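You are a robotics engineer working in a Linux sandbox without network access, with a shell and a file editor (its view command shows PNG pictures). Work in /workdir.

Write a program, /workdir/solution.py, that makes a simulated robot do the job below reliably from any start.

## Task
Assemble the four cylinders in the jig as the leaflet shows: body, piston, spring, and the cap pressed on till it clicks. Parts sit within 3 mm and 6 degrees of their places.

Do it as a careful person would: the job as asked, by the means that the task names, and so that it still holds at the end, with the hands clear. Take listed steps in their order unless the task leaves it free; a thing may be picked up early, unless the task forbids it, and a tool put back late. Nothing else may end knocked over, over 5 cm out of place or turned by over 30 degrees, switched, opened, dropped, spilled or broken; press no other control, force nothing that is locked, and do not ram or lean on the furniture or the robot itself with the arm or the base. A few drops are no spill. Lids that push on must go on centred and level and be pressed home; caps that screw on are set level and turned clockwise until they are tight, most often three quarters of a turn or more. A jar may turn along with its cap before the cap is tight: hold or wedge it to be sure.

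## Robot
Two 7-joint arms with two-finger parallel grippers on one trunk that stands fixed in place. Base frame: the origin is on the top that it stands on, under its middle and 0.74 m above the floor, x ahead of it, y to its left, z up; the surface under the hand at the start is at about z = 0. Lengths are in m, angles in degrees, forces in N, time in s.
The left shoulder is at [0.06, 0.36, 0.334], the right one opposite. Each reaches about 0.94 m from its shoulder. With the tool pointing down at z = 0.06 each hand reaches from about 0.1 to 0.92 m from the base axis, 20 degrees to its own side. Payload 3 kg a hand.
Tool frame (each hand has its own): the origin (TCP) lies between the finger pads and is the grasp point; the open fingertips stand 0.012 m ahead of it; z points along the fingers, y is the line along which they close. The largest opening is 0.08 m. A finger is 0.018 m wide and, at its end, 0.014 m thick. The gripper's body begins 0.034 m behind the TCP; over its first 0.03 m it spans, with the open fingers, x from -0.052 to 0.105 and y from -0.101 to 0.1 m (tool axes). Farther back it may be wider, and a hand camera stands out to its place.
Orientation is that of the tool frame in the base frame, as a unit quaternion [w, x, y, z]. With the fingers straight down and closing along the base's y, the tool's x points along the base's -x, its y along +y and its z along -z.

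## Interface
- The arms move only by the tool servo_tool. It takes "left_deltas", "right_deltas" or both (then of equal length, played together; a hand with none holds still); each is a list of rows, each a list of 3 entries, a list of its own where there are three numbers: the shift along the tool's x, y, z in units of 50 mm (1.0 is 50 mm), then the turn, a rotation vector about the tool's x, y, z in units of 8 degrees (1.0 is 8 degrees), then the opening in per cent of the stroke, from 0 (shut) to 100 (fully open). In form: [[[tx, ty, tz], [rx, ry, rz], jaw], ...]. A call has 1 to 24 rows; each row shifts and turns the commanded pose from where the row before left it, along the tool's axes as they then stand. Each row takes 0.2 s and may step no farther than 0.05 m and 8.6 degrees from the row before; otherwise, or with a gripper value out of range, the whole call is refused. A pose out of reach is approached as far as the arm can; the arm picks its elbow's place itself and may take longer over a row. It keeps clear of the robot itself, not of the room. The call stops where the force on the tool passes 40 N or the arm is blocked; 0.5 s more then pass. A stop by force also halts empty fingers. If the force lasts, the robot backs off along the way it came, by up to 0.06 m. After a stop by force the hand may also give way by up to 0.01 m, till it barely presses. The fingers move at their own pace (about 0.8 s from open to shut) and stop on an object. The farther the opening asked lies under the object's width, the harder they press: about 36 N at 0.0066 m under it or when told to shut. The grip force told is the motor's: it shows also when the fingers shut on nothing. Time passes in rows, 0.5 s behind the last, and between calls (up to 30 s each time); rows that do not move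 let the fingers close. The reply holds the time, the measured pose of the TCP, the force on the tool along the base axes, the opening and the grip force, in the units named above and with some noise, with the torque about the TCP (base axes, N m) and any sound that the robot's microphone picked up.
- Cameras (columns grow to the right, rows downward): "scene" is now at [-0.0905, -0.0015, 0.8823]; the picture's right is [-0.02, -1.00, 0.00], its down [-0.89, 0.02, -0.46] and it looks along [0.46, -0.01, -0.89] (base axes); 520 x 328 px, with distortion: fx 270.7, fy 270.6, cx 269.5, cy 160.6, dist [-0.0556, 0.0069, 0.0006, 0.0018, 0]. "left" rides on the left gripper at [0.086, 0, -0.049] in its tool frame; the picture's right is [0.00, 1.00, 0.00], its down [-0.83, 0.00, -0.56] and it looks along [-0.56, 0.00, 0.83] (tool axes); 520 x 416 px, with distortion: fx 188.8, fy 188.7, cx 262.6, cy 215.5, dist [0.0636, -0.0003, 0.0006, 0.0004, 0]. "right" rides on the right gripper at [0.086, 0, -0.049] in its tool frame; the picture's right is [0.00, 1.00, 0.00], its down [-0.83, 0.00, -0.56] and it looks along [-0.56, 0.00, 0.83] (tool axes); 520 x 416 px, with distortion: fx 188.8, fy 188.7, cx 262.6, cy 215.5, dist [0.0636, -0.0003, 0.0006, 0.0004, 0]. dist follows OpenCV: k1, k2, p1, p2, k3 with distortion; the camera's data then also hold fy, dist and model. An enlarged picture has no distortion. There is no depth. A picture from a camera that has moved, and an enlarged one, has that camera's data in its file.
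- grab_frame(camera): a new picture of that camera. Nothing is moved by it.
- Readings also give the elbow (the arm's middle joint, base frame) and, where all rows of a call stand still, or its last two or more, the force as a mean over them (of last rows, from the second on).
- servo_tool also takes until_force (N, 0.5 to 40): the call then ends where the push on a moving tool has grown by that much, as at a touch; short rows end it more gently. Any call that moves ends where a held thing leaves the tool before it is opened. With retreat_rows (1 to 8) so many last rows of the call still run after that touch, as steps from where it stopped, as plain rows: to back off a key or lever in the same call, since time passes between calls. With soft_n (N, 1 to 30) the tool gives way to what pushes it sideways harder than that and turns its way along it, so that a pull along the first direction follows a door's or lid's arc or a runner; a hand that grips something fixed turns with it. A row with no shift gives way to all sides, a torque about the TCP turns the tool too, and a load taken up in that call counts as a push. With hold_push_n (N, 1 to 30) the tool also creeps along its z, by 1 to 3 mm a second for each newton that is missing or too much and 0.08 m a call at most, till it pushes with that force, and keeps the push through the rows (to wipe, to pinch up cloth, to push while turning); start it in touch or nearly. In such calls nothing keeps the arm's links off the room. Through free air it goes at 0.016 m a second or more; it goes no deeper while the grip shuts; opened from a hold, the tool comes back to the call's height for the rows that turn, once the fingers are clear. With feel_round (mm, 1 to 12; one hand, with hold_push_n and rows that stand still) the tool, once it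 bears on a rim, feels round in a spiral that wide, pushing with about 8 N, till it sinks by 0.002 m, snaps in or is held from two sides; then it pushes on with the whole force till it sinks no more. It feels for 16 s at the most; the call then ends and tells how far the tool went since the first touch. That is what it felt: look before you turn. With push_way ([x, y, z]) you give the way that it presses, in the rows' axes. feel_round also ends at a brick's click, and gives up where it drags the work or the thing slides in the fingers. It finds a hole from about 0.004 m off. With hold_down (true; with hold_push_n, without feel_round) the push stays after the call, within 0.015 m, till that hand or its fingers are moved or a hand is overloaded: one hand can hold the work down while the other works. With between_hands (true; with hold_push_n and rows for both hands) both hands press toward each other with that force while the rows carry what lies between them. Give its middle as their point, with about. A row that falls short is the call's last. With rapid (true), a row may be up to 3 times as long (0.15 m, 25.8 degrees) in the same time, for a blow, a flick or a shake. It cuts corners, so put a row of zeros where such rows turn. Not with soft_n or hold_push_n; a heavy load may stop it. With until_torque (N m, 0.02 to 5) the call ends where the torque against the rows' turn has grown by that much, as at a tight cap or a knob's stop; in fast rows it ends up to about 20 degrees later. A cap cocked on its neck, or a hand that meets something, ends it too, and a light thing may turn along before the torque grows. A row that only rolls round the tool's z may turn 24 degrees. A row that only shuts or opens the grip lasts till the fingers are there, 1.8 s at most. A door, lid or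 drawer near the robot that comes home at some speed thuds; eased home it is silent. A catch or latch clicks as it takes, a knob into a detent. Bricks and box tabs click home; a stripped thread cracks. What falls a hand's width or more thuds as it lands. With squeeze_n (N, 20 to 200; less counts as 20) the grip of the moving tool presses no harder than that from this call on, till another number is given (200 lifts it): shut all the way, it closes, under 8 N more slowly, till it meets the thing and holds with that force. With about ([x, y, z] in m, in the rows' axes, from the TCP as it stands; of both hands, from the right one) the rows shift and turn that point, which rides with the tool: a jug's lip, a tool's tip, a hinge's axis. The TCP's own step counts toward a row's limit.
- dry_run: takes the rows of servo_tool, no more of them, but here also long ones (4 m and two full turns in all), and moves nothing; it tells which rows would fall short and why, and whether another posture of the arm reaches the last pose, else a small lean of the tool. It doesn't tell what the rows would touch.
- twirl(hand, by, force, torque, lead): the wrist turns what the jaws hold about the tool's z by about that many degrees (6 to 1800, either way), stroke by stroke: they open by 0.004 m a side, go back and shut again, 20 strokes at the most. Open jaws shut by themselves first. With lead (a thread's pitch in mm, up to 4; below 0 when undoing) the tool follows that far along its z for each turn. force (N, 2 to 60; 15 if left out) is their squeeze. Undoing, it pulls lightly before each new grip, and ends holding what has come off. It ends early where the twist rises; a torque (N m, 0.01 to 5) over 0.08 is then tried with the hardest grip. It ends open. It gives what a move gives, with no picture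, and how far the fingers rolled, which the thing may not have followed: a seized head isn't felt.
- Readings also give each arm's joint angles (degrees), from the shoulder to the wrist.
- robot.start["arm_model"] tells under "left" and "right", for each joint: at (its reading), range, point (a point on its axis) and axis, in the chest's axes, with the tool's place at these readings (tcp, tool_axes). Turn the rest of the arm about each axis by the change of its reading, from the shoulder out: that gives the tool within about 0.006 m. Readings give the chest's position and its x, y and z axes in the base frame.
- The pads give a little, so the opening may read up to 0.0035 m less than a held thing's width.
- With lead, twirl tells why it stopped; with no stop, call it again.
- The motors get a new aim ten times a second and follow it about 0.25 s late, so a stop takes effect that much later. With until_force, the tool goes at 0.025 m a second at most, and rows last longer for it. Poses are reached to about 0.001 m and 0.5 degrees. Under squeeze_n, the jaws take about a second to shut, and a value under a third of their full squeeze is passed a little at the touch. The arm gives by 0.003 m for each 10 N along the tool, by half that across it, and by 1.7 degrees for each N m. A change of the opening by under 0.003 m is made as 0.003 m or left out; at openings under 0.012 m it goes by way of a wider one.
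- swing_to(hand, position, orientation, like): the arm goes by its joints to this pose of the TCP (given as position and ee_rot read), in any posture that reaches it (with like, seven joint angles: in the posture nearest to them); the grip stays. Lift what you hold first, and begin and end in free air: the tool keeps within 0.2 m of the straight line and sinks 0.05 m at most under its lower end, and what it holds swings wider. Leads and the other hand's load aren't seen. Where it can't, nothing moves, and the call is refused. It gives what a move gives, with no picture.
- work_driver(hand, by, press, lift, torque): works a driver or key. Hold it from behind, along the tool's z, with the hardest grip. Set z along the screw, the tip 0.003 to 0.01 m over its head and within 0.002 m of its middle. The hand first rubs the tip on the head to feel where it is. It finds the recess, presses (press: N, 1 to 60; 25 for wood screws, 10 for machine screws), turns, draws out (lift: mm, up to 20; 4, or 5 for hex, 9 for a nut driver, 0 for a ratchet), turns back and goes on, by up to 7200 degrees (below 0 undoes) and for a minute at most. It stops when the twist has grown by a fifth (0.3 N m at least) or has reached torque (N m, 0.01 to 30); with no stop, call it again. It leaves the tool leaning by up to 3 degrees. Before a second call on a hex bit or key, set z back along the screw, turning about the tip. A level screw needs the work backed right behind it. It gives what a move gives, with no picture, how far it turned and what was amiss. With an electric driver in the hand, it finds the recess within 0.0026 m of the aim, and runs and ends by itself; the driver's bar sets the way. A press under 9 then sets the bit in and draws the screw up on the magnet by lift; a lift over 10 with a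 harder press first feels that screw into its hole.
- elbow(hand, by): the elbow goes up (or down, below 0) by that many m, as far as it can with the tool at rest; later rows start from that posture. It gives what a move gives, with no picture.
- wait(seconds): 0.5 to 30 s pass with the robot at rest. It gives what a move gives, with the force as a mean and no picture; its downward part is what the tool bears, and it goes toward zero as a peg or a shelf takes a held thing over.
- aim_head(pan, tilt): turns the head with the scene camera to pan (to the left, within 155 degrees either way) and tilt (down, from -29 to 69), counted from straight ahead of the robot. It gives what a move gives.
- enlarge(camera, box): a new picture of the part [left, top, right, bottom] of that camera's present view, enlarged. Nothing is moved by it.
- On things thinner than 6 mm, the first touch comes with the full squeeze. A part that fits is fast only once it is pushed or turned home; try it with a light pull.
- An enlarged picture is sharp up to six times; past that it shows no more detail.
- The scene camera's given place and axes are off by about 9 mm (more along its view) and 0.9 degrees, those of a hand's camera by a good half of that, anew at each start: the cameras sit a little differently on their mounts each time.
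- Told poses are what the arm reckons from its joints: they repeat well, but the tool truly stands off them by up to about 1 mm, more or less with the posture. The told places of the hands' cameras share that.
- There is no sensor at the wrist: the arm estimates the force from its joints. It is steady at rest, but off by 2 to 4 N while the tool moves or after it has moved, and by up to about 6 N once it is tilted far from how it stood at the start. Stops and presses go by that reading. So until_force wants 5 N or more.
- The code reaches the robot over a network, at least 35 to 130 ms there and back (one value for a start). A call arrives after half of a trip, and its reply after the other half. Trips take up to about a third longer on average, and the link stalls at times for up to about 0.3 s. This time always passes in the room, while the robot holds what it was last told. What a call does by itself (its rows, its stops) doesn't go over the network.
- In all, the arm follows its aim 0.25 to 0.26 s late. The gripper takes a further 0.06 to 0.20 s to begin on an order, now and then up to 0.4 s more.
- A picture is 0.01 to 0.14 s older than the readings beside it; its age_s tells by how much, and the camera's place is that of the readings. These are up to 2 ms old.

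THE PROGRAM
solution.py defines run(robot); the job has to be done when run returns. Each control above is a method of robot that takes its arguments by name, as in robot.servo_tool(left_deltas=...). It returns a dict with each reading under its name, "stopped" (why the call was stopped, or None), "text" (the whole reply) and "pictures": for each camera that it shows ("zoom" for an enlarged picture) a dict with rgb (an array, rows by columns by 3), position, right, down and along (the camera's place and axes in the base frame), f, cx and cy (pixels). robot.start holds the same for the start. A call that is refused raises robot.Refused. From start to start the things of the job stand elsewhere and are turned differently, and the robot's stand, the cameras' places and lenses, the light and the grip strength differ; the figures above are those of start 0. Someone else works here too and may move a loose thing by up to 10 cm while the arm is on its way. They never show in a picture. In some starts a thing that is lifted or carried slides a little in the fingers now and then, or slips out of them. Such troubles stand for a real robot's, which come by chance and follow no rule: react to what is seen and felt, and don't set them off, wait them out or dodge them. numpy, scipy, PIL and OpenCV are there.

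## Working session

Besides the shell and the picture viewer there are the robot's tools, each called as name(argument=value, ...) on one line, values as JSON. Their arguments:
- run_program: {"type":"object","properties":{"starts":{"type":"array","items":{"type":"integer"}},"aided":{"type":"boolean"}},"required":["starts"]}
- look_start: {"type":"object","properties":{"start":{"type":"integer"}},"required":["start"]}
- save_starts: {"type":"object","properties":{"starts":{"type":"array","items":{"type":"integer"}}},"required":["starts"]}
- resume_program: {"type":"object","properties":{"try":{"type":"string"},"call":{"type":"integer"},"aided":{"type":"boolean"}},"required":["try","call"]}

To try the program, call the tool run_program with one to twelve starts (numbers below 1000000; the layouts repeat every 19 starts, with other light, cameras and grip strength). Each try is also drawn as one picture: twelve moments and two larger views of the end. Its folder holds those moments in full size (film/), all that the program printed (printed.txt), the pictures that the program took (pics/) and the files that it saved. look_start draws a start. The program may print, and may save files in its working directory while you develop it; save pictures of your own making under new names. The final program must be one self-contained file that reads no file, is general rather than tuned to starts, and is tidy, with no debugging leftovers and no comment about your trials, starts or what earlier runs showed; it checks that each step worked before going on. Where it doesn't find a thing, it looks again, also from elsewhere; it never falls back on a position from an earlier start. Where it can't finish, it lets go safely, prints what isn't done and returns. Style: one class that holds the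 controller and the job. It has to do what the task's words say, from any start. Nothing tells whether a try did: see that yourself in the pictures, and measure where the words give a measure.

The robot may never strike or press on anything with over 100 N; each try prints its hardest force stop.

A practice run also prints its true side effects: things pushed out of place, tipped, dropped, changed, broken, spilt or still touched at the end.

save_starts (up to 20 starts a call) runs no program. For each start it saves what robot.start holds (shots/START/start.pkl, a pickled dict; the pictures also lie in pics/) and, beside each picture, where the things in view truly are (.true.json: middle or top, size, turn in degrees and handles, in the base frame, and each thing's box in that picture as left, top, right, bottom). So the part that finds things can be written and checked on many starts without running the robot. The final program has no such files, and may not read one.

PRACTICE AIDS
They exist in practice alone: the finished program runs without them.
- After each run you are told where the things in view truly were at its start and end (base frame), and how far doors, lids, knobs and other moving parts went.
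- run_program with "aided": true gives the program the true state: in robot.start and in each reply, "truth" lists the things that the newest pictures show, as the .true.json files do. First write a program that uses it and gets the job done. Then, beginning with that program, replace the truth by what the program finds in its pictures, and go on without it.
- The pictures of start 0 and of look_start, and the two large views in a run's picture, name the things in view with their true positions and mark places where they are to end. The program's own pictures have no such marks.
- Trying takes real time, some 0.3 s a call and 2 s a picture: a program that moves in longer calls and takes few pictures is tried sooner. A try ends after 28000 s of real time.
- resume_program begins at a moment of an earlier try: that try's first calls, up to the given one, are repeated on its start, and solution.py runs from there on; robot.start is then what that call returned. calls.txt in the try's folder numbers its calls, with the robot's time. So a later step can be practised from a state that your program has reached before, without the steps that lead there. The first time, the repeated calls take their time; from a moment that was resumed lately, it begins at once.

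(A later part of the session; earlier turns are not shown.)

```bash
cd /workdir && ls && wc -l src/*.py && cat src/00_head.py src/10_geom.py src/12_map.py
```

```text
__pycache__
ba.py
build.sh
cache
cache.py
cam.py
core.py
dev
dl.py
kin.py
kinsim.py
mont.py
pics
rl.py
runs
seat.py
shots
solution.py
src
src_old3
src_old4
start0
t1.py
t10.py
t11.py
t12.py
t13.py
t14.py
t15.py
t16.py
t17.py
t18.py
t19.py
t2.py
t20.py
t21.py
t22.py
t23.py
t24.py
t25.py
t26.py
t27.py
t28.py
t29.py
t3.py
t30.py
t31.py
t32.py
t33.py
t34.py
t35.py
t36.py
t37.py
t4.py
t5.py
t6.py
t7.py
t8.py
t9.py
tr.sh
v
xlib.py
   91 src/00_head.py
  193 src/10_geom.py
   93 src/12_map.py
  174 src/14_shapes.py
   33 src/15_fit.py
  149 src/16_find.py
   38 src/17_grasp.py
  172 src/20_motion.py
  112 src/30_travel.py
   58 src/40_calib.py
  105 src/50_search.py
  228 src/60_handle.py
   57 src/70_job.py
 1503 total
"""Assembles four pneumatic cylinders in their jig: bodies, pistons, springs, caps."""
import functools
import heapq
import itertools
import re
from types import SimpleNamespace

import cv2
import numpy as np
from scipy import ndimage
from scipy.optimize import least_squares, minimize
from scipy.spatial.transform import Rotation

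HANDS = ("left", "right")
UP = np.array([0.0, 0.0, 1.0])
STROKE = 0.08
CAMERA_ON_TOOL = np.array([0.086, 0.0, -0.049])
CAMERA_AXES = Rotation.from_euler("YZ", [-34.21, 90], degrees=True).as_matrix()

# Directions in colour space; the cameras draw brightness more sharply than hue.
YELLOW = np.array([0.0, 1.0, -1.0])
GREY = np.array([0.3, 0.59, 0.11], np.float32)
EDGE_COLOURS = np.array([GREY, [0.15, -0.15, 0], [-0.075, -0.075, 0.15]]).T

# The jig, in the frame of its label strip: x toward the seats, y along their row.
STRIP_HEIGHT = 0.014
SEAT_PITCH = 0.068
SEAT_BEHIND_STRIP = 0.0365
STRIP_SIZE = (0.016, 0.250)
LABEL_SIZE = (0.011, 0.032)
PLATE_MIDDLE, PLATE_SIZE, PLATE_HEIGHT = (0.032, 0, 0), (0.083, 0.281), 0.019

# Sections of the round things as (radius, height) in mm, counterclockwise.
BODY_OUTSIDE = [(0, 0), (20, 0.3), (20, 24.4), (19.4, 25), (15.7, 25), (14.85, 24.2)]
ROD = [(4, 4.6), (4, 36), (2.75, 39), (0, 39)]
SECTIONS = {
    "narrow body": BODY_OUTSIDE + [(14.85, 22), (12.7, 22), (11.85, 20.5), (11.85, 3), (0, 3)],
    "wide body": BODY_OUTSIDE + [(14.85, 3), (0, 3)],
    "small piston": [(0, 0), (11.5, 0.3), (11.5, 4.6)] + ROD,
    "large piston": [(0, 0), (14.5, 0.3), (14.5, 4.6)] + ROD,
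    "spring": [(5.5, 0), (7, 0), (7, 14), (5.5, 14)],
    "cap": [(4.5, 0), (14.6, 0), (14.6, 2), (20, 2), (20, 11.4), (19.3, 12), (4.5, 12)],
    "seat": [(25.5, 0), (25.5, 5), (22.8, 5), (20.7, 3), (20.7, 0)]}

# The parts: section, colour, a spot on the face that shows it (radius, height), the height of the grip,
# the width there, and the tilts at which it can lie.
PARTS = {
    "black body": ("narrow body", "black", (0.0175, 0.025), 0.022, 0.040, (90, 180)),
    "red body": ("wide body", "red", (0.0175, 0.025), 0.022, 0.040, (90, 180)),
    "silver body": ("wide body", "silver", (0.0175, 0.025), 0.022, 0.040, (90, 180)),
    "cap": ("cap", "blue", (0.012, 0.012), 0.0105, 0.040, (180,)),
    "silver piston": ("small piston", "silver", (0.008, 0.0046), 0.032, 0.008, (103,)),
    "black piston": ("large piston", "black", (0.010, 0.0046), 0.032, 0.008, (108,)),
    "spring": ("spring", "silver", (0.0062, 0.0135), 0.007, 0.014, (90,))}
COIL_PITCH = 0.0026

# Body, piston, spring and cap: the height of the part's foot where it can first touch, and where it is let go.
STEPS = [(0.019, 0.014), (0.039, 0.017), (0.056, 0.040), (0.056, 0.037)]
SPRING_AT_REST = 0.0216

# The tilts at which the hand can work just over the bench.
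TILT_RANGE = (-22, 46)

# Room (degrees) that each joint should keep from the ends of its range.
JOINT_ROOM = np.radians([20, 15, 20, 20, 18, 15, 25])
JOINT_LEAST_ROOM = np.radians([8, 8, 8, 3, 6, 6, 8])
PARKED = np.radians([0, -22, 0, 108, 0, 94, 0])

# The strain of a posture from which on a part is rather set down for the other hand.
HANDOVER_STRAIN = 5.0

# The fingers' opening beyond a part's width, their opening for pressing a cap, and the lean at which a part still goes in.
JAW_ROOM, PRESS_OPENING, MOST_LEAN = 0.013, 0.014, 10

# Tries for each step, and the shift and height of the stands for each new search of the whole station.
TRIES_PER_STEP = 8
SEARCH_STANDS = [(0.04, 0.3), (-0.04, 0.27), (0.08, 0.33)]

# Views of the label strip for calibrating a hand camera: roll, tilt, distance and shift of the aim.
CALIBRATION_STANDS = [(0, 30, 0.2, (0, -0.08)), (0, 20, 0.17, (0, 0.09)), (-60, 0, 0.14, (0.04, 0.05)),
                      (0, -10, 0.11, (0.04, 0)), (60, 0, 0.14, (0.02, -0.04)), (120, 0, 0.14, (0, 0.04))]

# The map of heights: its corner, its cells' size and number.
MAP_CORNER, MAP_CELL, MAP_SHAPE = np.array([-0.4, -1.1]), 0.0025, (600, 880)
FOOT_RADIUS = 0.113
STATION_HALF_WIDTH = 0.6
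TRAY_FLOOR, TRAY_RIM, CHUTE_FLOOR, TALLEST = 0.004, 0.011, 0.028, 0.27

# The hand as boxes (low and high corner) in the tool frame: body, side block, camera, wrist.
HAND_BOXES = [((-0.022, -0.102, -0.12), (0.022, 0.102, -0.034)), ((-0.053, -0.016, -0.085), (-0.02, 0.016, -0.043)),
              ((0.07, -0.013, -0.082), (0.106, 0.013, -0.047)), ((-0.045, -0.045, -0.22), (0.045, 0.045, -0.105))]


def unit(vector):
    return vector / np.maximum(np.linalg.norm(vector, axis=-1, keepdims=True), 1e-12)


def turned(rotvec):
    return cv2.Rodrigues(np.asarray(rotvec, float))[0]


def turn_between(first, second):
    """The rotation vector, in the first's axes, that leads to the second orientation."""
    return Rotation.from_matrix(first.T @ second).as_rotvec()


def wrapped(angle):
    return (angle + np.pi) % (2 * np.pi) - np.pi


def heading(degrees):
    return np.array([np.cos(np.radians(degrees)), np.sin(np.radians(degrees)), 0.0])


def azimuth(vector):
    return np.degrees(np.arctan2(vector[1], vector[0]))


def tool_axes(yaw, tilt=0.0):
    """Fingers down with the camera looking toward yaw; a tilt above 0 raises the camera's side."""
    return turned(UP * np.radians(yaw)) @ np.diag([-1.0, 1.0, -1.0]) @ turned([0, np.radians(tilt), 0])


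def make_view(picture, mount=np.zeros(6)):
    """A picture with its camera model; mount is the camera's true place in its told frame."""
    u, _, vt = np.linalg.svd(np.array([picture["right"], picture["down"], picture["along"]], float).T)
    view = SimpleNamespace(
        rgb=np.asarray(picture["rgb"], np.float32), told_axes=u @ vt,
        told_place=np.array(picture["position"], float),
        focal=np.array([picture["f"], picture.get("fy", picture["f"])], float),
        centre=np.array([picture["cx"], picture["cy"]], float),
        dist=np.array(picture.get("dist", np.zeros(5)), float), fields={}, screens=[])
    view.smooth = cv2.GaussianBlur(view.rgb, (0, 0), 0.7)
    return remount(view, mount)


def remount(view, mount):
    view.axes = view.told_axes @ turned(mount[3:])
    view.place = view.told_place + view.told_axes @ mount[:3]
    return view


def project(view, points):
    local = (np.asarray(points) - view.place) @ view.axes
    depth = np.maximum(local[..., 2], 1e-4)
    x, y = np.clip(local[..., 0] / depth, -2.2, 2.2), np.clip(local[..., 1] / depth, -2.2, 2.2)
    k1, k2, p1, p2, k3 = view.dist
    r2 = x * x + y * y
    gain = 1 + r2 * (k1 + r2 * (k2 + r2 * k3))
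    lens = [x * gain + 2 * p1 * x * y + p2 * (r2 + 2 * x * x), y * gain + p1 * (r2 + 2 * y * y) + 2 * p2 * x * y]
    return np.stack(lens, -1) * view.focal + view.centre


def in_picture(view, pixels, border=2):
    height, width = view.rgb.shape[:2]
    return np.all((pixels >= border) & (pixels <= np.array([width, height]) - 1 - border), -1)


def sample(image, pixels):
    pixels = pixels.astype(np.float32)
    return cv2.remap(image, pixels[..., 0], pixels[..., 1], cv2.INTER_LINEAR, borderMode=cv2.BORDER_REPLICATE)


def level_grid(low, high, z, step):
    x, y = np.meshgrid(np.arange(low[0], high[0], step), np.arange(low[1], high[1], step), indexing="ij")
    return np.stack([x, y, np.full_like(x, z)], -1)


def seek_edges(view, points, tangents, reach, colour=None):
    """The strongest step across each model edge, in any colour or toward the given one: pixel, normal, strength."""
    pixels = project(view, points)
    along = unit(project(view, points + 1e-4 * tangents) - pixels)
    normals = np.stack([-along[:, 1], along[:, 0]], 1)
    offsets = np.arange(-reach - 1.5, reach + 1.6, 0.5)
    profile = sample(view.smooth, pixels[:, None] + offsets[None, :, None] * normals[:, None])
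    step = profile[:, 2:] - profile[:, :-2]
    step = np.linalg.norm(step @ EDGE_COLOURS, axis=2) if colour is None else np.maximum(step @ colour, 0)
    before, here, after, offsets = step[:, :-2], step[:, 1:-1], step[:, 2:], offsets[2:-2]
    peaks = np.where((here >= before) & (here > after), here, 0)
    best = np.argmax(peaks * np.exp(-0.5 * (offsets / reach) ** 2), 1)
    a, b, c, strength = (values[np.arange(len(points)), best] for values in (before, here, after, peaks))
    shift = offsets[best] + 0.25 * np.clip((a - c) / np.minimum(a - 2 * b + c, -1e-6), -1, 1)
    return pixels + shift[:, None] * normals, normals, strength * in_picture(view, pixels, 4)


def edge_misses(view, points, found):
    pixels, normals, strength = found
    return np.sum((project(view, points) - pixels) * normals, 1)[strength > 0]


def label_middles():
    return np.array([[0.0, (1.5 - k) * SEAT_PITCH, 0.0] for k in range(4)])


def strip_edges():
    """Points and tangents along the outlines of the strip and its labels, with yellow on the same side of all."""
    points, tangents = [], []
    for middle, size, count, way in [(np.zeros(3), STRIP_SIZE, 30, -1)] + [(m, LABEL_SIZE, 10, 1) for m in label_middles()]:
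        for side in (-1, 1):
            points += [middle + [side * size[0] / 2, t * size[1], 0] for t in np.linspace(-0.4, 0.4, count)]
            points += [middle + [t * size[0], side * size[1] / 2, 0] for t in np.linspace(-0.3, 0.3, 8)]
            tangents += [[0.0, side * way, 0.0]] * count + [[-side * way, 0.0, 0.0]] * 8
    return np.array(points), np.array(tangents)


def on_jig(jig, points):
    """Jig-frame points in the base frame; jig is the strip's x, y, z and turn."""
    return np.asarray(points) @ turned(UP * jig[3]).T + jig[:3]


def match_strip(view, low, high, turns, step):
    """The best pose of the yellow strip between two corners of the bench, and its score."""
    grid = level_grid(np.array(low) - 0.14, np.array(high) + 0.14, STRIP_HEIGHT, step)
    pixels = project(view, grid)
    red, green, blue = np.moveaxis(sample(view.smooth, pixels) + 8, -1, 0)
    yellow = (np.clip((np.minimum(red, 1.3 * green) - blue) / red, 0, 1) * in_picture(view, pixels)).astype(np.float32)
    half = int(0.14 / step)
    around = np.stack(np.meshgrid(*[np.arange(-half, half + 1) * step] * 2, indexing="ij"), -1)
    best = (-1.0, None)
    for turn in turns:
        across, along = np.moveaxis(around @ turned(UP * turn)[:2, :2], -1, 0)
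        strip = (abs(across) < STRIP_SIZE[0] / 2) & (abs(along) < STRIP_SIZE[1] / 2)
        labels = (abs(across) < LABEL_SIZE[0] / 2) & (abs(along % SEAT_PITCH - SEAT_PITCH / 2) < LABEL_SIZE[1] / 2)
        plain = strip & ~labels
        rest = (abs(across) < STRIP_SIZE[0]) & (abs(along) < STRIP_SIZE[1] / 2 + 0.008) & ~plain
        scores = cv2.matchTemplate(yellow, np.float32(plain / plain.sum() - rest / rest.sum()), cv2.TM_CCORR)
        row, column = np.unravel_index(np.argmax(scores), scores.shape)
        if scores[row, column] > best[0]:
            best = (scores[row, column], np.append(grid[row + half, column + half], turn))
    return best


def between(start, end, step, turn_step):
    """Evenly spaced poses after start, up to end, at most step (m) and turn_step (degrees) apart."""
    shift, turn = end[0] - start[0], turn_between(start[1], end[1])
    count = int(np.ceil(max(np.linalg.norm(shift) / step, np.degrees(np.linalg.norm(turn)) / turn_step, 1)))
    return [(start[0] + shift * k / count, start[1] @ turned(turn * k / count)) for k in range(1, count + 1)]


def box_skin(low, high, step):
    """Points on the faces of a box."""
    counts = np.ceil((np.array(high) - low) / step).astype(int) + 1
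    cells = np.indices(counts).reshape(3, -1).T
    cells = cells[((cells == 0) | (cells == counts - 1)).any(1)]
    return low + cells / (counts - 1) * (np.array(high) - low)


def finger_skin(opening):
    """Points on both fingers in the tool frame."""
    half = opening / 2
    finger = np.vstack([box_skin((-0.009, half, -0.008), (0.009, half + 0.014, 0.012), 0.004),
                        box_skin((-0.011, half + 0.006, -0.034), (0.011, half + 0.024, -0.016), 0.006)])
    return np.vstack([finger, finger * [1, -1, 1]])


def map_cells(points):
    cells = np.clip(np.rint((points[..., :2] - MAP_CORNER) / MAP_CELL).astype(int), 0, np.array(MAP_SHAPE) - 1)
    return cells[..., 0], cells[..., 1]


def map_places():
    return np.dstack([MAP_CORNER + np.moveaxis(np.indices(MAP_SHAPE), 0, -1) * MAP_CELL, np.zeros(MAP_SHAPE)])


def with_slopes(heights):
    """Heights with a steep skirt around them, so that room beside a thing counts as room above it."""
    rings = heights.astype(np.float32)
    sloped = rings.copy()
    for k in range(1, 7):
        shape = cv2.MORPH_CROSS if k % 2 else cv2.MORPH_RECT
        rings = cv2.dilate(rings, cv2.getStructuringElement(shape, (3, 3)))
        sloped = np.maximum(sloped, np.minimum(rings - 2 * k * MAP_CELL, rings * (1 - (k / 7) ** 2)))
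    return sloped


def box_around(view, points):
    """The part of a picture that shows these points, no smaller than is sharp when enlarged."""
    size = np.array(view.rgb.shape[1::-1])
    pixels = project(view, points).reshape(-1, 2)
    low, high = np.clip(pixels.min(0), 0, size), np.clip(pixels.max(0), 0, size)
    span = np.maximum(high - low, 0.6 * (high - low).max())
    span = np.minimum(np.maximum(span, size / 6), size)
    low = np.clip((low + high - span) / 2, 0, size - span)
    return np.r_[low, low + span]


def hue(rgb):
    red, green, blue = np.moveaxis(np.log(rgb + 6), -1, 0)
    return np.stack([blue - red, green - (red + blue) / 2], -1)


def beside_hand(view, pixels):
    """Which pixels of a hand camera's whole picture the open hand leaves free."""
    column, row = np.moveaxis((pixels - view.centre) / view.focal, -1, 0)
    return in_picture(view, pixels) & ((row < 0.25) | ((abs(column) < 0.33) & (row < 0.84)))


def bench_hue(views, jig):
    """The hue of the bare bench, taken in front of the jig."""
    grid = on_jig(jig, level_grid((-0.1, -0.12), (-0.03, 0.12), -jig[2], 0.01))
    hues = [sample(hue(view.smooth), project(view, grid))[beside_hand(view, project(view, grid))] for view in views]
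    return np.median(np.vstack(hues), 0)


def bare_cells(view, usual):
    """The map's cells that a view shows as bare bench, and those that it covers at all."""
    hues = hue(cv2.GaussianBlur(view.rgb, (0, 0), 1.0))
    for _ in range(3):
        alike = hues[np.linalg.norm(hues - usual, axis=2) < 0.07]
        usual = alike.mean(0) if len(alike) else usual
    bare = np.linalg.norm((hues - usual) / [0.1, 0.06], axis=2) < 1
    bare &= (view.smooth.max(2) < 250) & (view.smooth.min(2) > 25)
    bare = cv2.morphologyEx(np.float32(bare), cv2.MORPH_OPEN, np.ones((3, 3)))
    pixels = project(view, map_places())
    return (sample(bare, pixels) > 0.5) & in_picture(view, pixels), beside_hand(view, pixels)


def edge_heights(views, cells, covered, edge, outward):
    """How high things stand along their outlines, by how much of the bench they hide from each view."""
    steps = np.arange(1, 80) * MAP_CELL
    heights = np.zeros((len(views), len(edge)))
    for height, view, (bare, shown) in zip(heights, views, cells):
        away = (edge - view.place) * [1, 1, 0]
        distance = np.linalg.norm(away, axis=1)
        line = map_cells(edge[:, None] + unit(away)[:, None] * steps[:, None])
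        first = np.argmax(bare[line], 1)
        hidden = np.arange(len(steps)) <= first[:, None]
        telling = (abs(distance / view.place[2] - 1) < 0.6) & (np.sum(unit(away)[:, :2] * outward, 1) > 0.5)
        telling &= (shown[line] | ~hidden).all(1) & ((covered[line] & hidden).sum(1) < 3)
        height[:] = telling * view.place[2] * first * MAP_CELL / (distance + steps[first])
    return np.sort(heights, 0)[-2]


def survey_heights(views, hues):
    """The heights of what stands on the bench: flat things as trays, tall ones roofed by a plane, wide ones as boards."""
    cells = [bare_cells(view, usual) for view, usual in zip(views, hues)]
    patches = ndimage.label(np.sum([bare for bare, _ in cells], 0) >= 3)[0]
    covered = (patches == 0) | (np.bincount(patches.ravel())[patches] < 400)
    covered = cv2.morphologyEx(np.uint8(covered), cv2.MORPH_OPEN, cv2.getStructuringElement(cv2.MORPH_ELLIPSE, (11, 11))) > 0
    depth = ndimage.distance_transform_edt(covered) * MAP_CELL
    heights = np.where(depth > 0.0075, TRAY_FLOOR, TRAY_RIM) * covered
    outline = covered & (depth < 1.5 * MAP_CELL)
    outward = -unit(np.stack(np.gradient(ndimage.gaussian_filter(covered * 1.0, 3)), -1)[outline])
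    places, rims = map_places() + UP, np.zeros(MAP_SHAPE)
    rims[outline] = edge_heights(views, cells, covered, map_places()[outline], outward)
    cores, count = ndimage.label(depth > 0.027)
    distance, nearest = ndimage.distance_transform_edt(cores == 0, return_indices=True)
    things = cores[tuple(nearest)] * (covered & (distance * MAP_CELL < 0.04))
    ahead = places[..., 0] - np.maximum.accumulate(np.where(covered, -1, places[..., 0]))
    for thing in (things == k for k in range(1, count + 1)):
        tall = thing & (rims > 0.045)
        if depth[thing].max() > 0.11:
            heights[thing] = np.minimum(0.01 + 2.7 * ahead[thing], TALLEST)
        elif tall.sum() >= 20:
            roof = least_squares(lambda plane: places[tall] @ plane - rims[tall], np.zeros(3), loss="cauchy", f_scale=0.005).x
            heights[thing] = np.clip(1.12 * places[thing] @ roof, 0.04, TALLEST)
    return heights


def guessed_heights(jig):
    """Heights to keep over before the bench has been surveyed: low things, and taller ones toward the back."""
    behind = map_places()[..., 0] - jig[0] - 0.14
    return np.clip(0.065 + 0.55 * behind, 0.065, TALLEST - 0.01)


def over_plate(jig, points, margin=0.0):
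    local = (points - jig[:3]) @ turned(UP * jig[3]) - PLATE_MIDDLE
    return np.all(abs(local[..., :2]) < np.array(PLATE_SIZE) / 2 + margin, -1)


def fenced(heights, jig):
    """Heights with the jig in them and with the station's sides and the head's post as walls."""
    x, y, _ = np.moveaxis(map_places(), -1, 0)
    heights = np.where((x < 0.05) | (np.hypot(x - 0.06, abs(y) - 0.36) < FOOT_RADIUS + 0.01), 0, heights)
    heights = np.maximum(heights, over_plate(jig, map_places()) * PLATE_HEIGHT)
    walls = (abs(y - jig[1]) > STATION_HALF_WIDTH) & (abs(y) > 0.525) | (np.hypot(x + 0.04, y) < 0.07)
    return np.float32(np.where(walls, 2.0, heights))
```

```bash
cd /workdir && cat src/14_shapes.py src/15_fit.py src/16_find.py src/17_grasp.py
```

```text
@functools.cache
def shape_of(section):
    """A round thing's corners in m, and a raster (0.1 mm) of its inside by radius and height."""
    corners = np.array(SECTIONS[section], float)
    inside = cv2.fillPoly(np.zeros((600, 300), np.uint8), [np.int32(np.rint(corners * 10) + [0, 10])], 1)
    return corners / 1000, cv2.erode(inside, np.ones((5, 5))) > 0


def is_inside(thing, points):
    height = (points - thing.place) @ thing.axis
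    radius = np.linalg.norm(points - thing.place - height[..., None] * thing.axis, axis=-1)
    return shape_of(thing.section)[1][np.clip(height * 1e4 + 10, 0, 599).astype(int), np.clip(radius * 1e4, 0, 299).astype(int)]


def is_hidden(things, points, eye):
    rays = points[:, None] + unit(eye - points)[:, None] * np.geomspace(0.0005, 0.06, 48)[:, None]
    return np.any([np.zeros(len(points), bool)] + [is_inside(thing, rays).any(1) for thing in things], 0)


def make_thing(name, place, axis=UP):
    """A part, or a seat, by the middle of its foot and its axis."""
    section, colour, face, grip, width, tilts = PARTS.get(name, (name,) + (None,) * 5)
    return SimpleNamespace(name=name, section=section, colour=colour, face=face, grip=grip, width=width, tilts=tilts,
                           height=round(shape_of(section)[0][:, 1].max(), 3), place=np.array(place, float), axis=unit(axis))


def middle_of(thing):
    return thing.place + thing.axis * thing.height / 2


def stands(thing):
    return thing.axis[2] > 0.7


def lowest(thing):
    radius, height = shape_of(thing.section)[0].T
    return thing.place[2] + np.min(height * thing.axis[2] - radius * np.hypot(*thing.axis[:2]))


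def resting(name, spot, tilt=0, yaw=0):
    """A part that stands or lies with its middle over a spot."""
    thing = make_thing(name, np.zeros(3), UP * np.cos(np.radians(tilt)) + heading(yaw) * np.sin(np.radians(tilt)))
    thing.place = spot - middle_of(thing) * [1, 1, 0] - UP * lowest(thing)
    return thing


def spokes(axis, toward, count):
    """Evenly spread directions across an axis, the first as near to the given one as can be."""
    first = unit(np.cross(np.cross(axis, toward + [1e-5, 2e-5, 0]), axis))
    angles = np.arange(count)[:, None] * 2 * np.pi / count
    return np.cos(angles) * first + np.sin(angles) * np.cross(axis, first)


def skin_of(thing):
    """Points all over a thing."""
    corners, around = shape_of(thing.section)[0], spokes(thing.axis, UP, 72)
    section = np.vstack([np.linspace(a, b, 2 + int(np.linalg.norm(b - a) / 0.002)) for a, b in zip(corners, np.roll(corners, -1, 0))])
    return np.vstack([thing.place + height * thing.axis + radius * around for radius, height in section])


def outline(things, eye, step=0.002):
    """Points and tangents on the edges and sides of things, as far as they can be seen from the eye."""
    points, tangents = [], []
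    for thing in things:
        corners, toward = shape_of(thing.section)[0], eye - middle_of(thing)
        for (radius, height), (next_radius, next_height) in zip(corners, np.roll(corners, -1, 0)):
            ring = spokes(thing.axis, toward, 4 * int(np.ceil(1.5 * radius / step)))
            points.append(thing.place + height * thing.axis + radius * ring)
            tangents.append(np.cross(thing.axis, ring))
            front, side = spokes(thing.axis, toward, 4)[:2]
            if radius == next_radius and next_height > height + 0.003 and toward @ front > radius:
                heights = np.arange(height + step / 2, next_height, step / 2)[:, None]
                cosine = radius / (toward @ front)
                for sine in np.sqrt(1 - cosine ** 2) * np.array([-1, 1]):
                    points.append(thing.place + heights * thing.axis + radius * (cosine * front + sine * side))
                    tangents.append(np.tile(thing.axis, (len(heights), 1)))
    points, tangents = np.vstack(points), np.vstack(tangents)
    seen = ~is_hidden(things, points, eye)
    return points[seen], tangents[seen]


def slopes(image, blur):
    down, right = np.gradient(cv2.GaussianBlur(image, (0, 0), blur), axis=(0, 1))
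    return down, right


def edge_field(rgb, blur):
    """A picture's sharp steps: the doubled angle of their normal, as a vector that nears length 1 with contrast."""
    levels = np.log(rgb + 15) @ EDGE_COLOURS.astype(np.float32)
    down, right = slopes(levels, blur)
    steep, broad = (np.sqrt(np.sum(np.square(pair), (0, 3))) for pair in ((down, right), slopes(levels, 3 * blur + 1)))
    contrast = np.maximum(steep - broad, 0)[..., None] * (3.5 * blur + 1)
    return unit(np.stack([np.sum(right ** 2 - down ** 2, 2), np.sum(2 * right * down, 2)], -1)) * contrast / (contrast + 0.08)


def field_of(view, thing, spread):
    """A view's edges, widened by so many m at a thing's distance."""
    scale = view.focal[0] / max((middle_of(thing) - view.place) @ view.axes[:, 2], 0.03)
    blur, spread = round(max(0.0001 * scale, 0.6), 1), round(max(spread * scale, 0.3), 1)
    if blur not in view.fields:
        view.fields[blur] = np.float32(edge_field(view.rgb, blur))
    if (blur, spread) not in view.fields:
        field = cv2.GaussianBlur(view.fields[blur], (0, 0), spread) * np.hypot(1, spread / np.hypot(blur, 0.5))
        view.fields[blur, spread] = np.float32(field / np.maximum(np.linalg.norm(field, axis=2, keepdims=True), 1))
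    return view.fields[blur, spread]


def pattern_of(view, things):
    """The points of things' outline that a view shows, and weights that rate a field there from 0 to 1."""
    points, tangents = outline(things, view.place)
    pixels = project(view, points)
    used = in_picture(view, pixels) & ~is_hidden(view.screens, points, view.place)
    along, across = unit(project(view, points + 1e-4 * tangents) - pixels)[used].T
    return points[used], np.stack([across ** 2 - along ** 2, -2 * along * across], -1) / max(used.sum(), len(used) / 2, 1)


def match_map(view, things, reach, step):
    """How well each thing fits a view when shifted over a level square: the shifts, and a map of scores for each."""
    first = things[0]
    middle = first.place + first.axis * first.face[1] if first.face and stands(first) else middle_of(first)
    half, count = int(0.045 / step), int(reach / step)
    offsets = np.arange(-count - half, count + half + 1) * step
    shifts = np.stack(np.broadcast_arrays(offsets[None, :], offsets[:, None], 0), -1)
    pixels = project(view, middle + shifts)
    field = sample(field_of(view, first, 0.6 * step), pixels) * in_picture(view, pixels)[..., None]
    maps = []
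    for thing in things:
        points, weights = pattern_of(view, [thing])
        rays = points - view.place
        on_level = view.place + rays * (middle[2] - view.place[2]) / np.minimum(rays[:, 2:], -1e-3)
        cells = np.clip(np.rint((on_level - middle)[:, :2] / step).astype(int) + half, 0, 2 * half)
        pattern = np.zeros((2 * half + 1, 2 * half + 1, 2), np.float32)
        np.add.at(pattern, (cells[:, 1], cells[:, 0]), weights)
        maps.append(cv2.matchTemplate(field, pattern, cv2.TM_CCORR))
    return shifts[half:-half, half:-half], np.array(maps)


def scorer(views, things, spread):
    """A function of a shift and a turn of things that tells how well their outline then fits each view."""
    pivot = middle_of(things[0])
    patterns = [(view, field_of(view, things[0], spread), *pattern_of(view, things)) for view in views]

    def scores(shift=np.zeros(3), turn=np.zeros(3)):
        rotation = turned(turn).T
        return np.array([np.sum(sample(field, project(view, (points - pivot) @ rotation + pivot + shift)[None]) * weights)
                         if len(points) else 0.0 for view, field, points, weights in patterns])
    return scores


def carried(thing, place, axes):
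    """A thing known in the tool's frame, with the tool at this pose."""
    return make_thing(thing.name, place + axes @ thing.place, axes @ thing.axis)


def in_tool(thing, place, axes):
    return make_thing(thing.name, (thing.place - place) @ axes, thing.axis @ axes)


def moved(things, shift, turn=np.zeros(3)):
    pivot, rotation = middle_of(things[0]), turned(turn)
    return [make_thing(thing.name, pivot + shift + rotation @ (thing.place - pivot), rotation @ thing.axis) for thing in things]


def refine(views, things, ways, blurs=(0.001, 0.0004, 0.00015)):
    """Things moved as one to where they fit the views best; ways are the shifts and turns (six numbers) open to them."""
    for blur in blurs:
        scores = scorer(views, things, blur)
        start = np.vstack([np.zeros(len(ways)), np.eye(len(ways))]) * blur
        best = minimize(lambda x: -scores(*np.split(x @ ways, 2)).sum(), start[0], method="Nelder-Mead",
                        options=dict(initial_simplex=start, xatol=blur / 10, fatol=1.0, maxfev=60 * len(ways))).x
        things = moved(things, *np.split(best @ ways, 2))
    return things


def fit_mount(views, rough):
    """A camera's true mount and the jig's pose that explain the label strip's edges in all views."""
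    points, tangents = strip_edges()
    on_label = (abs(points[:, 0]) < 0.007) & (abs(points[:, 1]) < 0.12)

    def seek(view, jig, reach, colour, used):
        pixels, normals, strength = seek_edges(view, on_jig(jig, points), tangents @ turned(UP * jig[3]).T, reach, colour)
        return pixels, normals, strength * used * (strength > 0.25 * np.percentile(strength, 80))

    seen = []
    for view in views:
        remount(view, np.zeros(6))
        turns = rough[3] + np.radians(np.arange(-6, 7, 2))
        score, jig = match_strip(view, rough[:2] - 0.05, rough[:2] + 0.05, turns, 0.0015)
        if score > 0.1:
            for reach in (10, 5, 2):
                found = seek(view, jig, reach, YELLOW, True)
                jig = least_squares(lambda pose: edge_misses(view, on_jig(pose, points), found), jig,
                                    loss="soft_l1", x_scale=0.001).x
            seen.append((view, seek(view, jig, 1.5, None, on_label)))
    if len(seen) < 4:
        raise RuntimeError("the jig's label strip was not seen often enough")

    def misses(values):
        edges = on_jig(np.insert(values[6:], 2, STRIP_HEIGHT), points)
        return np.concatenate([edge_misses(remount(view, values[:6]), edges, found) for view, found in seen])

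    values = least_squares(misses, np.r_[np.zeros(6), rough[[0, 1, 3]]], loss="soft_l1", f_scale=0.5, x_scale=0.001).x
    if np.percentile(abs(misses(values)), 80) > 1.0:
        raise RuntimeError("the views of the label strip do not agree")
    return values[:6], np.insert(values[6:], 2, STRIP_HEIGHT)


def colour_at(views, points, things=()):
    """The name of the colour that the views show at these points."""
    colours = [np.zeros((1, 3))]
    for view in views:
        pixels = project(view, points)
        shown = in_picture(view, pixels) & ~is_hidden(things, points, view.place)
        colours.append(sample(view.smooth, pixels[None])[0][shown] / np.median(view.rgb @ GREY))
    red, green, blue = colour = np.median(np.vstack(colours), 0)
    if red > 1.5 * max(green, blue):
        return "red"
    if blue > 1.8 * red:
        return "blue"
    return "black" if colour @ GREY < 0.78 else "silver"


def colour_of(views, thing):
    """The colour of a part's face, or of its side if it lies."""
    corners = shape_of(thing.section)[0]
    radius, height = thing.face if stands(thing) else corners[np.argmax(corners[:, 0])] + [0, 0.002]
    return colour_at(views, thing.place + height * thing.axis + radius * spokes(thing.axis, UP, 48), [thing])


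def ring_map(grey, step):
    """How much each cell is the middle of a bright ring of wire: a standing spring from above."""
    grey, scores = cv2.GaussianBlur(grey, (0, 0), 0.0005 / step), 0
    for way in spokes(UP, heading(0), 16)[:, :2]:
        inside, wire, outside = (np.roll(grey, np.rint(way * radius / step).astype(int), (0, 1))
                                 for radius in (0.0032, 0.0062, 0.0092))
        scores = scores + np.tanh(np.maximum(np.minimum(wire - inside, 2 * (wire - outside)) / 0.3, -0.3)) / 16
    return scores


def coil_map(grey, step, axis):
    """How much each cell is the middle of a short run of coils: a spring that lies along this axis."""
    grey = grey - cv2.GaussianBlur(grey, (0, 0), 0.00125 / step)
    phase = np.tensordot(axis[:2], np.indices(grey.shape), 1) * step * 2 * np.pi / COIL_PITCH
    wave = np.hypot(*(cv2.GaussianBlur(np.float32(grey * part(phase)), (0, 0), 0.0015 / step) for part in (np.cos, np.sin)))
    wave /= wave + 0.02
    around = level_grid((-0.016, -0.016), (0.016 + step / 2,) * 2, 0, step)
    along, across = abs(around @ axis), abs(around @ np.cross(UP, axis))
    inside, beside = np.uint8((along < 0.0045) & (across < 0.003)), np.float32((along < 0.005) & (abs(across - 0.013) < 0.002))
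    return cv2.erode(wave, inside) - cv2.filter2D(wave, -1, beside / beside.sum())


def spring_maps(view, springs, reach, step):
    """Like match_map, for springs, whose wire shows no clean outline."""
    shifts = level_grid((-reach - 0.016,) * 2, (reach + 0.016,) * 2, 0, step)
    pixels = project(view, middle_of(springs[0]) + UP * 0.0035 + shifts)
    grey = np.log(sample(view.rgb, pixels).min(2) + 15)
    maps = np.array([ring_map(grey, step) if stands(spring) else coil_map(grey, step, spring.axis) for spring in springs])
    inner = slice(int(0.016 / step), -int(0.016 / step))
    return shifts[inner, inner], (maps * in_picture(view, pixels, 16))[:, inner, inner]


def sightings(view, things, reach, step):
    """Where a view seems to show a part in one of these poses, shifted by up to reach: (score, part), best first."""
    is_spring = things[0].name == "spring"
    shifts, maps = spring_maps(view, things, reach, step / 2) if is_spring else match_map(view, things, reach, step)
    best, seen = maps.max(0), []
    for row, column in np.argwhere((best == ndimage.maximum_filter(best, 25 if is_spring else 15)) & (best > 0.3)):
        near = np.s_[max(row - 8, 0):row + 9, max(column - 8, 0):column + 9]
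        weights = np.maximum(best[near] - 0.8 * best[row, column], 0)
        shift = np.tensordot(weights, shifts[near], 2) / weights.sum()
        seen.append((float(best[row, column]), moved([things[np.argmax(maps[:, row, column])]], shift)[0]))
    return sorted(seen, key=lambda sighting: -sighting[0])


def poses_of(name, spot, tilt):
    """A part over a spot at one tilt, turned every way that looks different."""
    yaws = range(0, 180 if name == "spring" else 360, 15) if tilt % 180 else [0]
    return [resting(name, spot, tilt, yaw) for yaw in yaws]


def free_ways(thing):
    """The shifts, and for a part that lies the turn, that are open to it."""
    return np.vstack([np.eye(6)[:3]] + [np.r_[0, 0, 0, UP / 0.02]] * int(abs(thing.axis[2]) < 0.7))


def gap(first, second):
    return np.linalg.norm((middle_of(first) - middle_of(second))[:2])


def with_things(heights, things):
    heights = heights.copy()
    for points in map(skin_of, things):
        np.maximum.at(heights, map_cells(points), points[:, 2])
    return with_slopes(heights)


def least_score(thing):
    """The score from which on a sighting counts; screw heads and washers look much like standing springs."""
    return 0.66 if thing.name == "spring" and stands(thing) else 0.45


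def find_parts(tiles, name, tilt, is_open):
    """The parts of one kind, at one tilt, that overlapping views from above show: (score, part), best first."""
    floors = (0.003, CHUTE_FLOOR) if "body" in name else (0.003,)
    seen = [(score, thing, tile) for tile in tiles for floor in floors
            for score, thing in sightings(tile, poses_of(name, tile.spot + UP * floor, tilt), tile.reach, 0.001) if is_open(thing)]
    seen.sort(key=lambda sighting: -sighting[0])
    found = []
    for _ in range(25):
        if not seen:
            break
        score, thing, first = seen[0]
        seen = [other for other in seen if gap(other[1], thing) > 0.012]
        if name != "spring":
            views = [tile for tile in tiles if in_picture(tile, project(tile, thing.place), 20)]
            views = sorted(views, key=lambda tile: np.linalg.norm(tile.place - thing.place))[:4] or [first]
            thing, = refine(views, [thing], free_ways(thing), (0.001, 0.0005))
            score = scorer(views, [thing], 0.0005)().mean() * (colour_of(views, thing) == thing.colour)
        if score > least_score(thing) and lowest(thing) > -0.004 and all(gap(thing, other) > 0.012 for _, other in found):
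            found.append((score, thing))
    return sorted(found, key=lambda sighting: -sighting[0])


def fit_held(view, thing, tcp, across):
    """A held part where a view shows it, or None. It slides down easily; any other shift has to show plainly."""
    def score(things):
        return scorer([view], things, 0.0004)()[0]

    ahead, pitch = np.cross(across, UP), across / 0.02
    ways = np.array([[*across, 0, 0, 0], [*UP, 0, 0, 0], [*ahead, 0, 0, 0], [*np.cross(pitch, middle_of(thing) - tcp), *pitch]])
    if thing.name == "spring":
        best = refine([view], [thing], ways[:1])
    else:
        best = max((refine([view], moved([thing], -UP * slide), ways[:2]) for slide in (0, 0.003, 0.006)), key=score)
        free = max((refine([view], moved([thing], shift), ways) for shift in 0.004 * np.array([0 * UP, -UP, ahead, -ahead])), key=score)
        best = free if score(free) > score(best) + 0.08 else best
    return best[0] if score(best) > 0.35 else None


def coil_contrast(view, spring):
    """How strongly the side of a standing spring's upper half is striped."""
    front = spokes(UP, view.place - spring.place, 24)[np.arange(-3, 4)]
    points = spring.place + 0.0062 * front[:, None] + np.arange(0.007, 0.0135, 0.0001)[:, None] * UP
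    grey = np.log(sample(view.rgb, project(view, points)).min(2) + 15)
    return np.median(np.std(grey - ndimage.gaussian_filter1d(grey, 8, axis=1), axis=1))


def is_seen_in_place(view, thing, below):
    """Whether a slanted view shows a part where it belongs, in or on those below it."""
    if thing.name == "spring":
        return coil_contrast(view, thing) > 0.15
    view.screens = below
    thing, = refine([view], [thing], np.eye(6)[:2], (0.001, 0.0004))
    return scorer([view], [thing], 0.0004)()[0] > 0.4 and (thing.name != "cap" or colour_of([view], thing) == thing.colour)


def tip_depth(tilt):
    """How far the fingers' lowest corners lie under the TCP."""
    return 0.012 * np.cos(np.radians(tilt)) + 0.009 * abs(np.sin(np.radians(tilt)))


def righting_tilt(held):
    """The tool's tilt, within what the hand can do near the bench, that holds a part most nearly upright."""
    return float(np.clip(np.degrees(np.arctan2(held.axis[0], -held.axis[2])), *TILT_RANGE))


def lean_left(held):
    """The angle by which a held part still leans at that tilt."""
    return np.degrees(np.arccos(np.clip((tool_axes(0, righting_tilt(held)) @ held.axis)[2], -1, 1)))


def as_held(thing, place, axes):
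    """A part in the frame of a tool that shuts on it here; a spring is counted whichever end up suits best."""
    held = in_tool(thing, place, axes)
    ends = [held, make_thing(held.name, held.place + held.axis * held.height, -held.axis)]
    return min(ends[:1 + (thing.name == "spring")], key=lean_left)


def grasps(thing):
    """Tool poses that take a part: (cost, place, axes, part as held). One that can't right it may still move it into the open."""
    grip = thing.place + thing.axis * thing.grip
    tips = max(grip[2] - 0.006, lowest(thing) + 0.0015)
    for turn, tilt in itertools.product(range(0, 360, 15), (0, -10, -20, 15, 30, 42)):
        yaw = azimuth(thing.axis) + turn
        axes = tool_axes(yaw, tilt)
        if abs(axes[:, 1] @ thing.axis) > 0.3 and thing.name != "spring":
            continue
        held = as_held(thing, grip, axes)
        cost = abs(tilt) / 30 + min(max(lean_left(held) - 22, 0) / 4, 8)
        for shift, lift in ((0, 0), (0, 0.004), (-0.003, 0), (0.003, 0)):
            place = np.append(grip[:2], tips + tip_depth(tilt) + lift) + heading(yaw) * shift
            yield cost + 250 * abs(shift) + (250 if stands(thing) else 600) * lift, place, axes, held
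```

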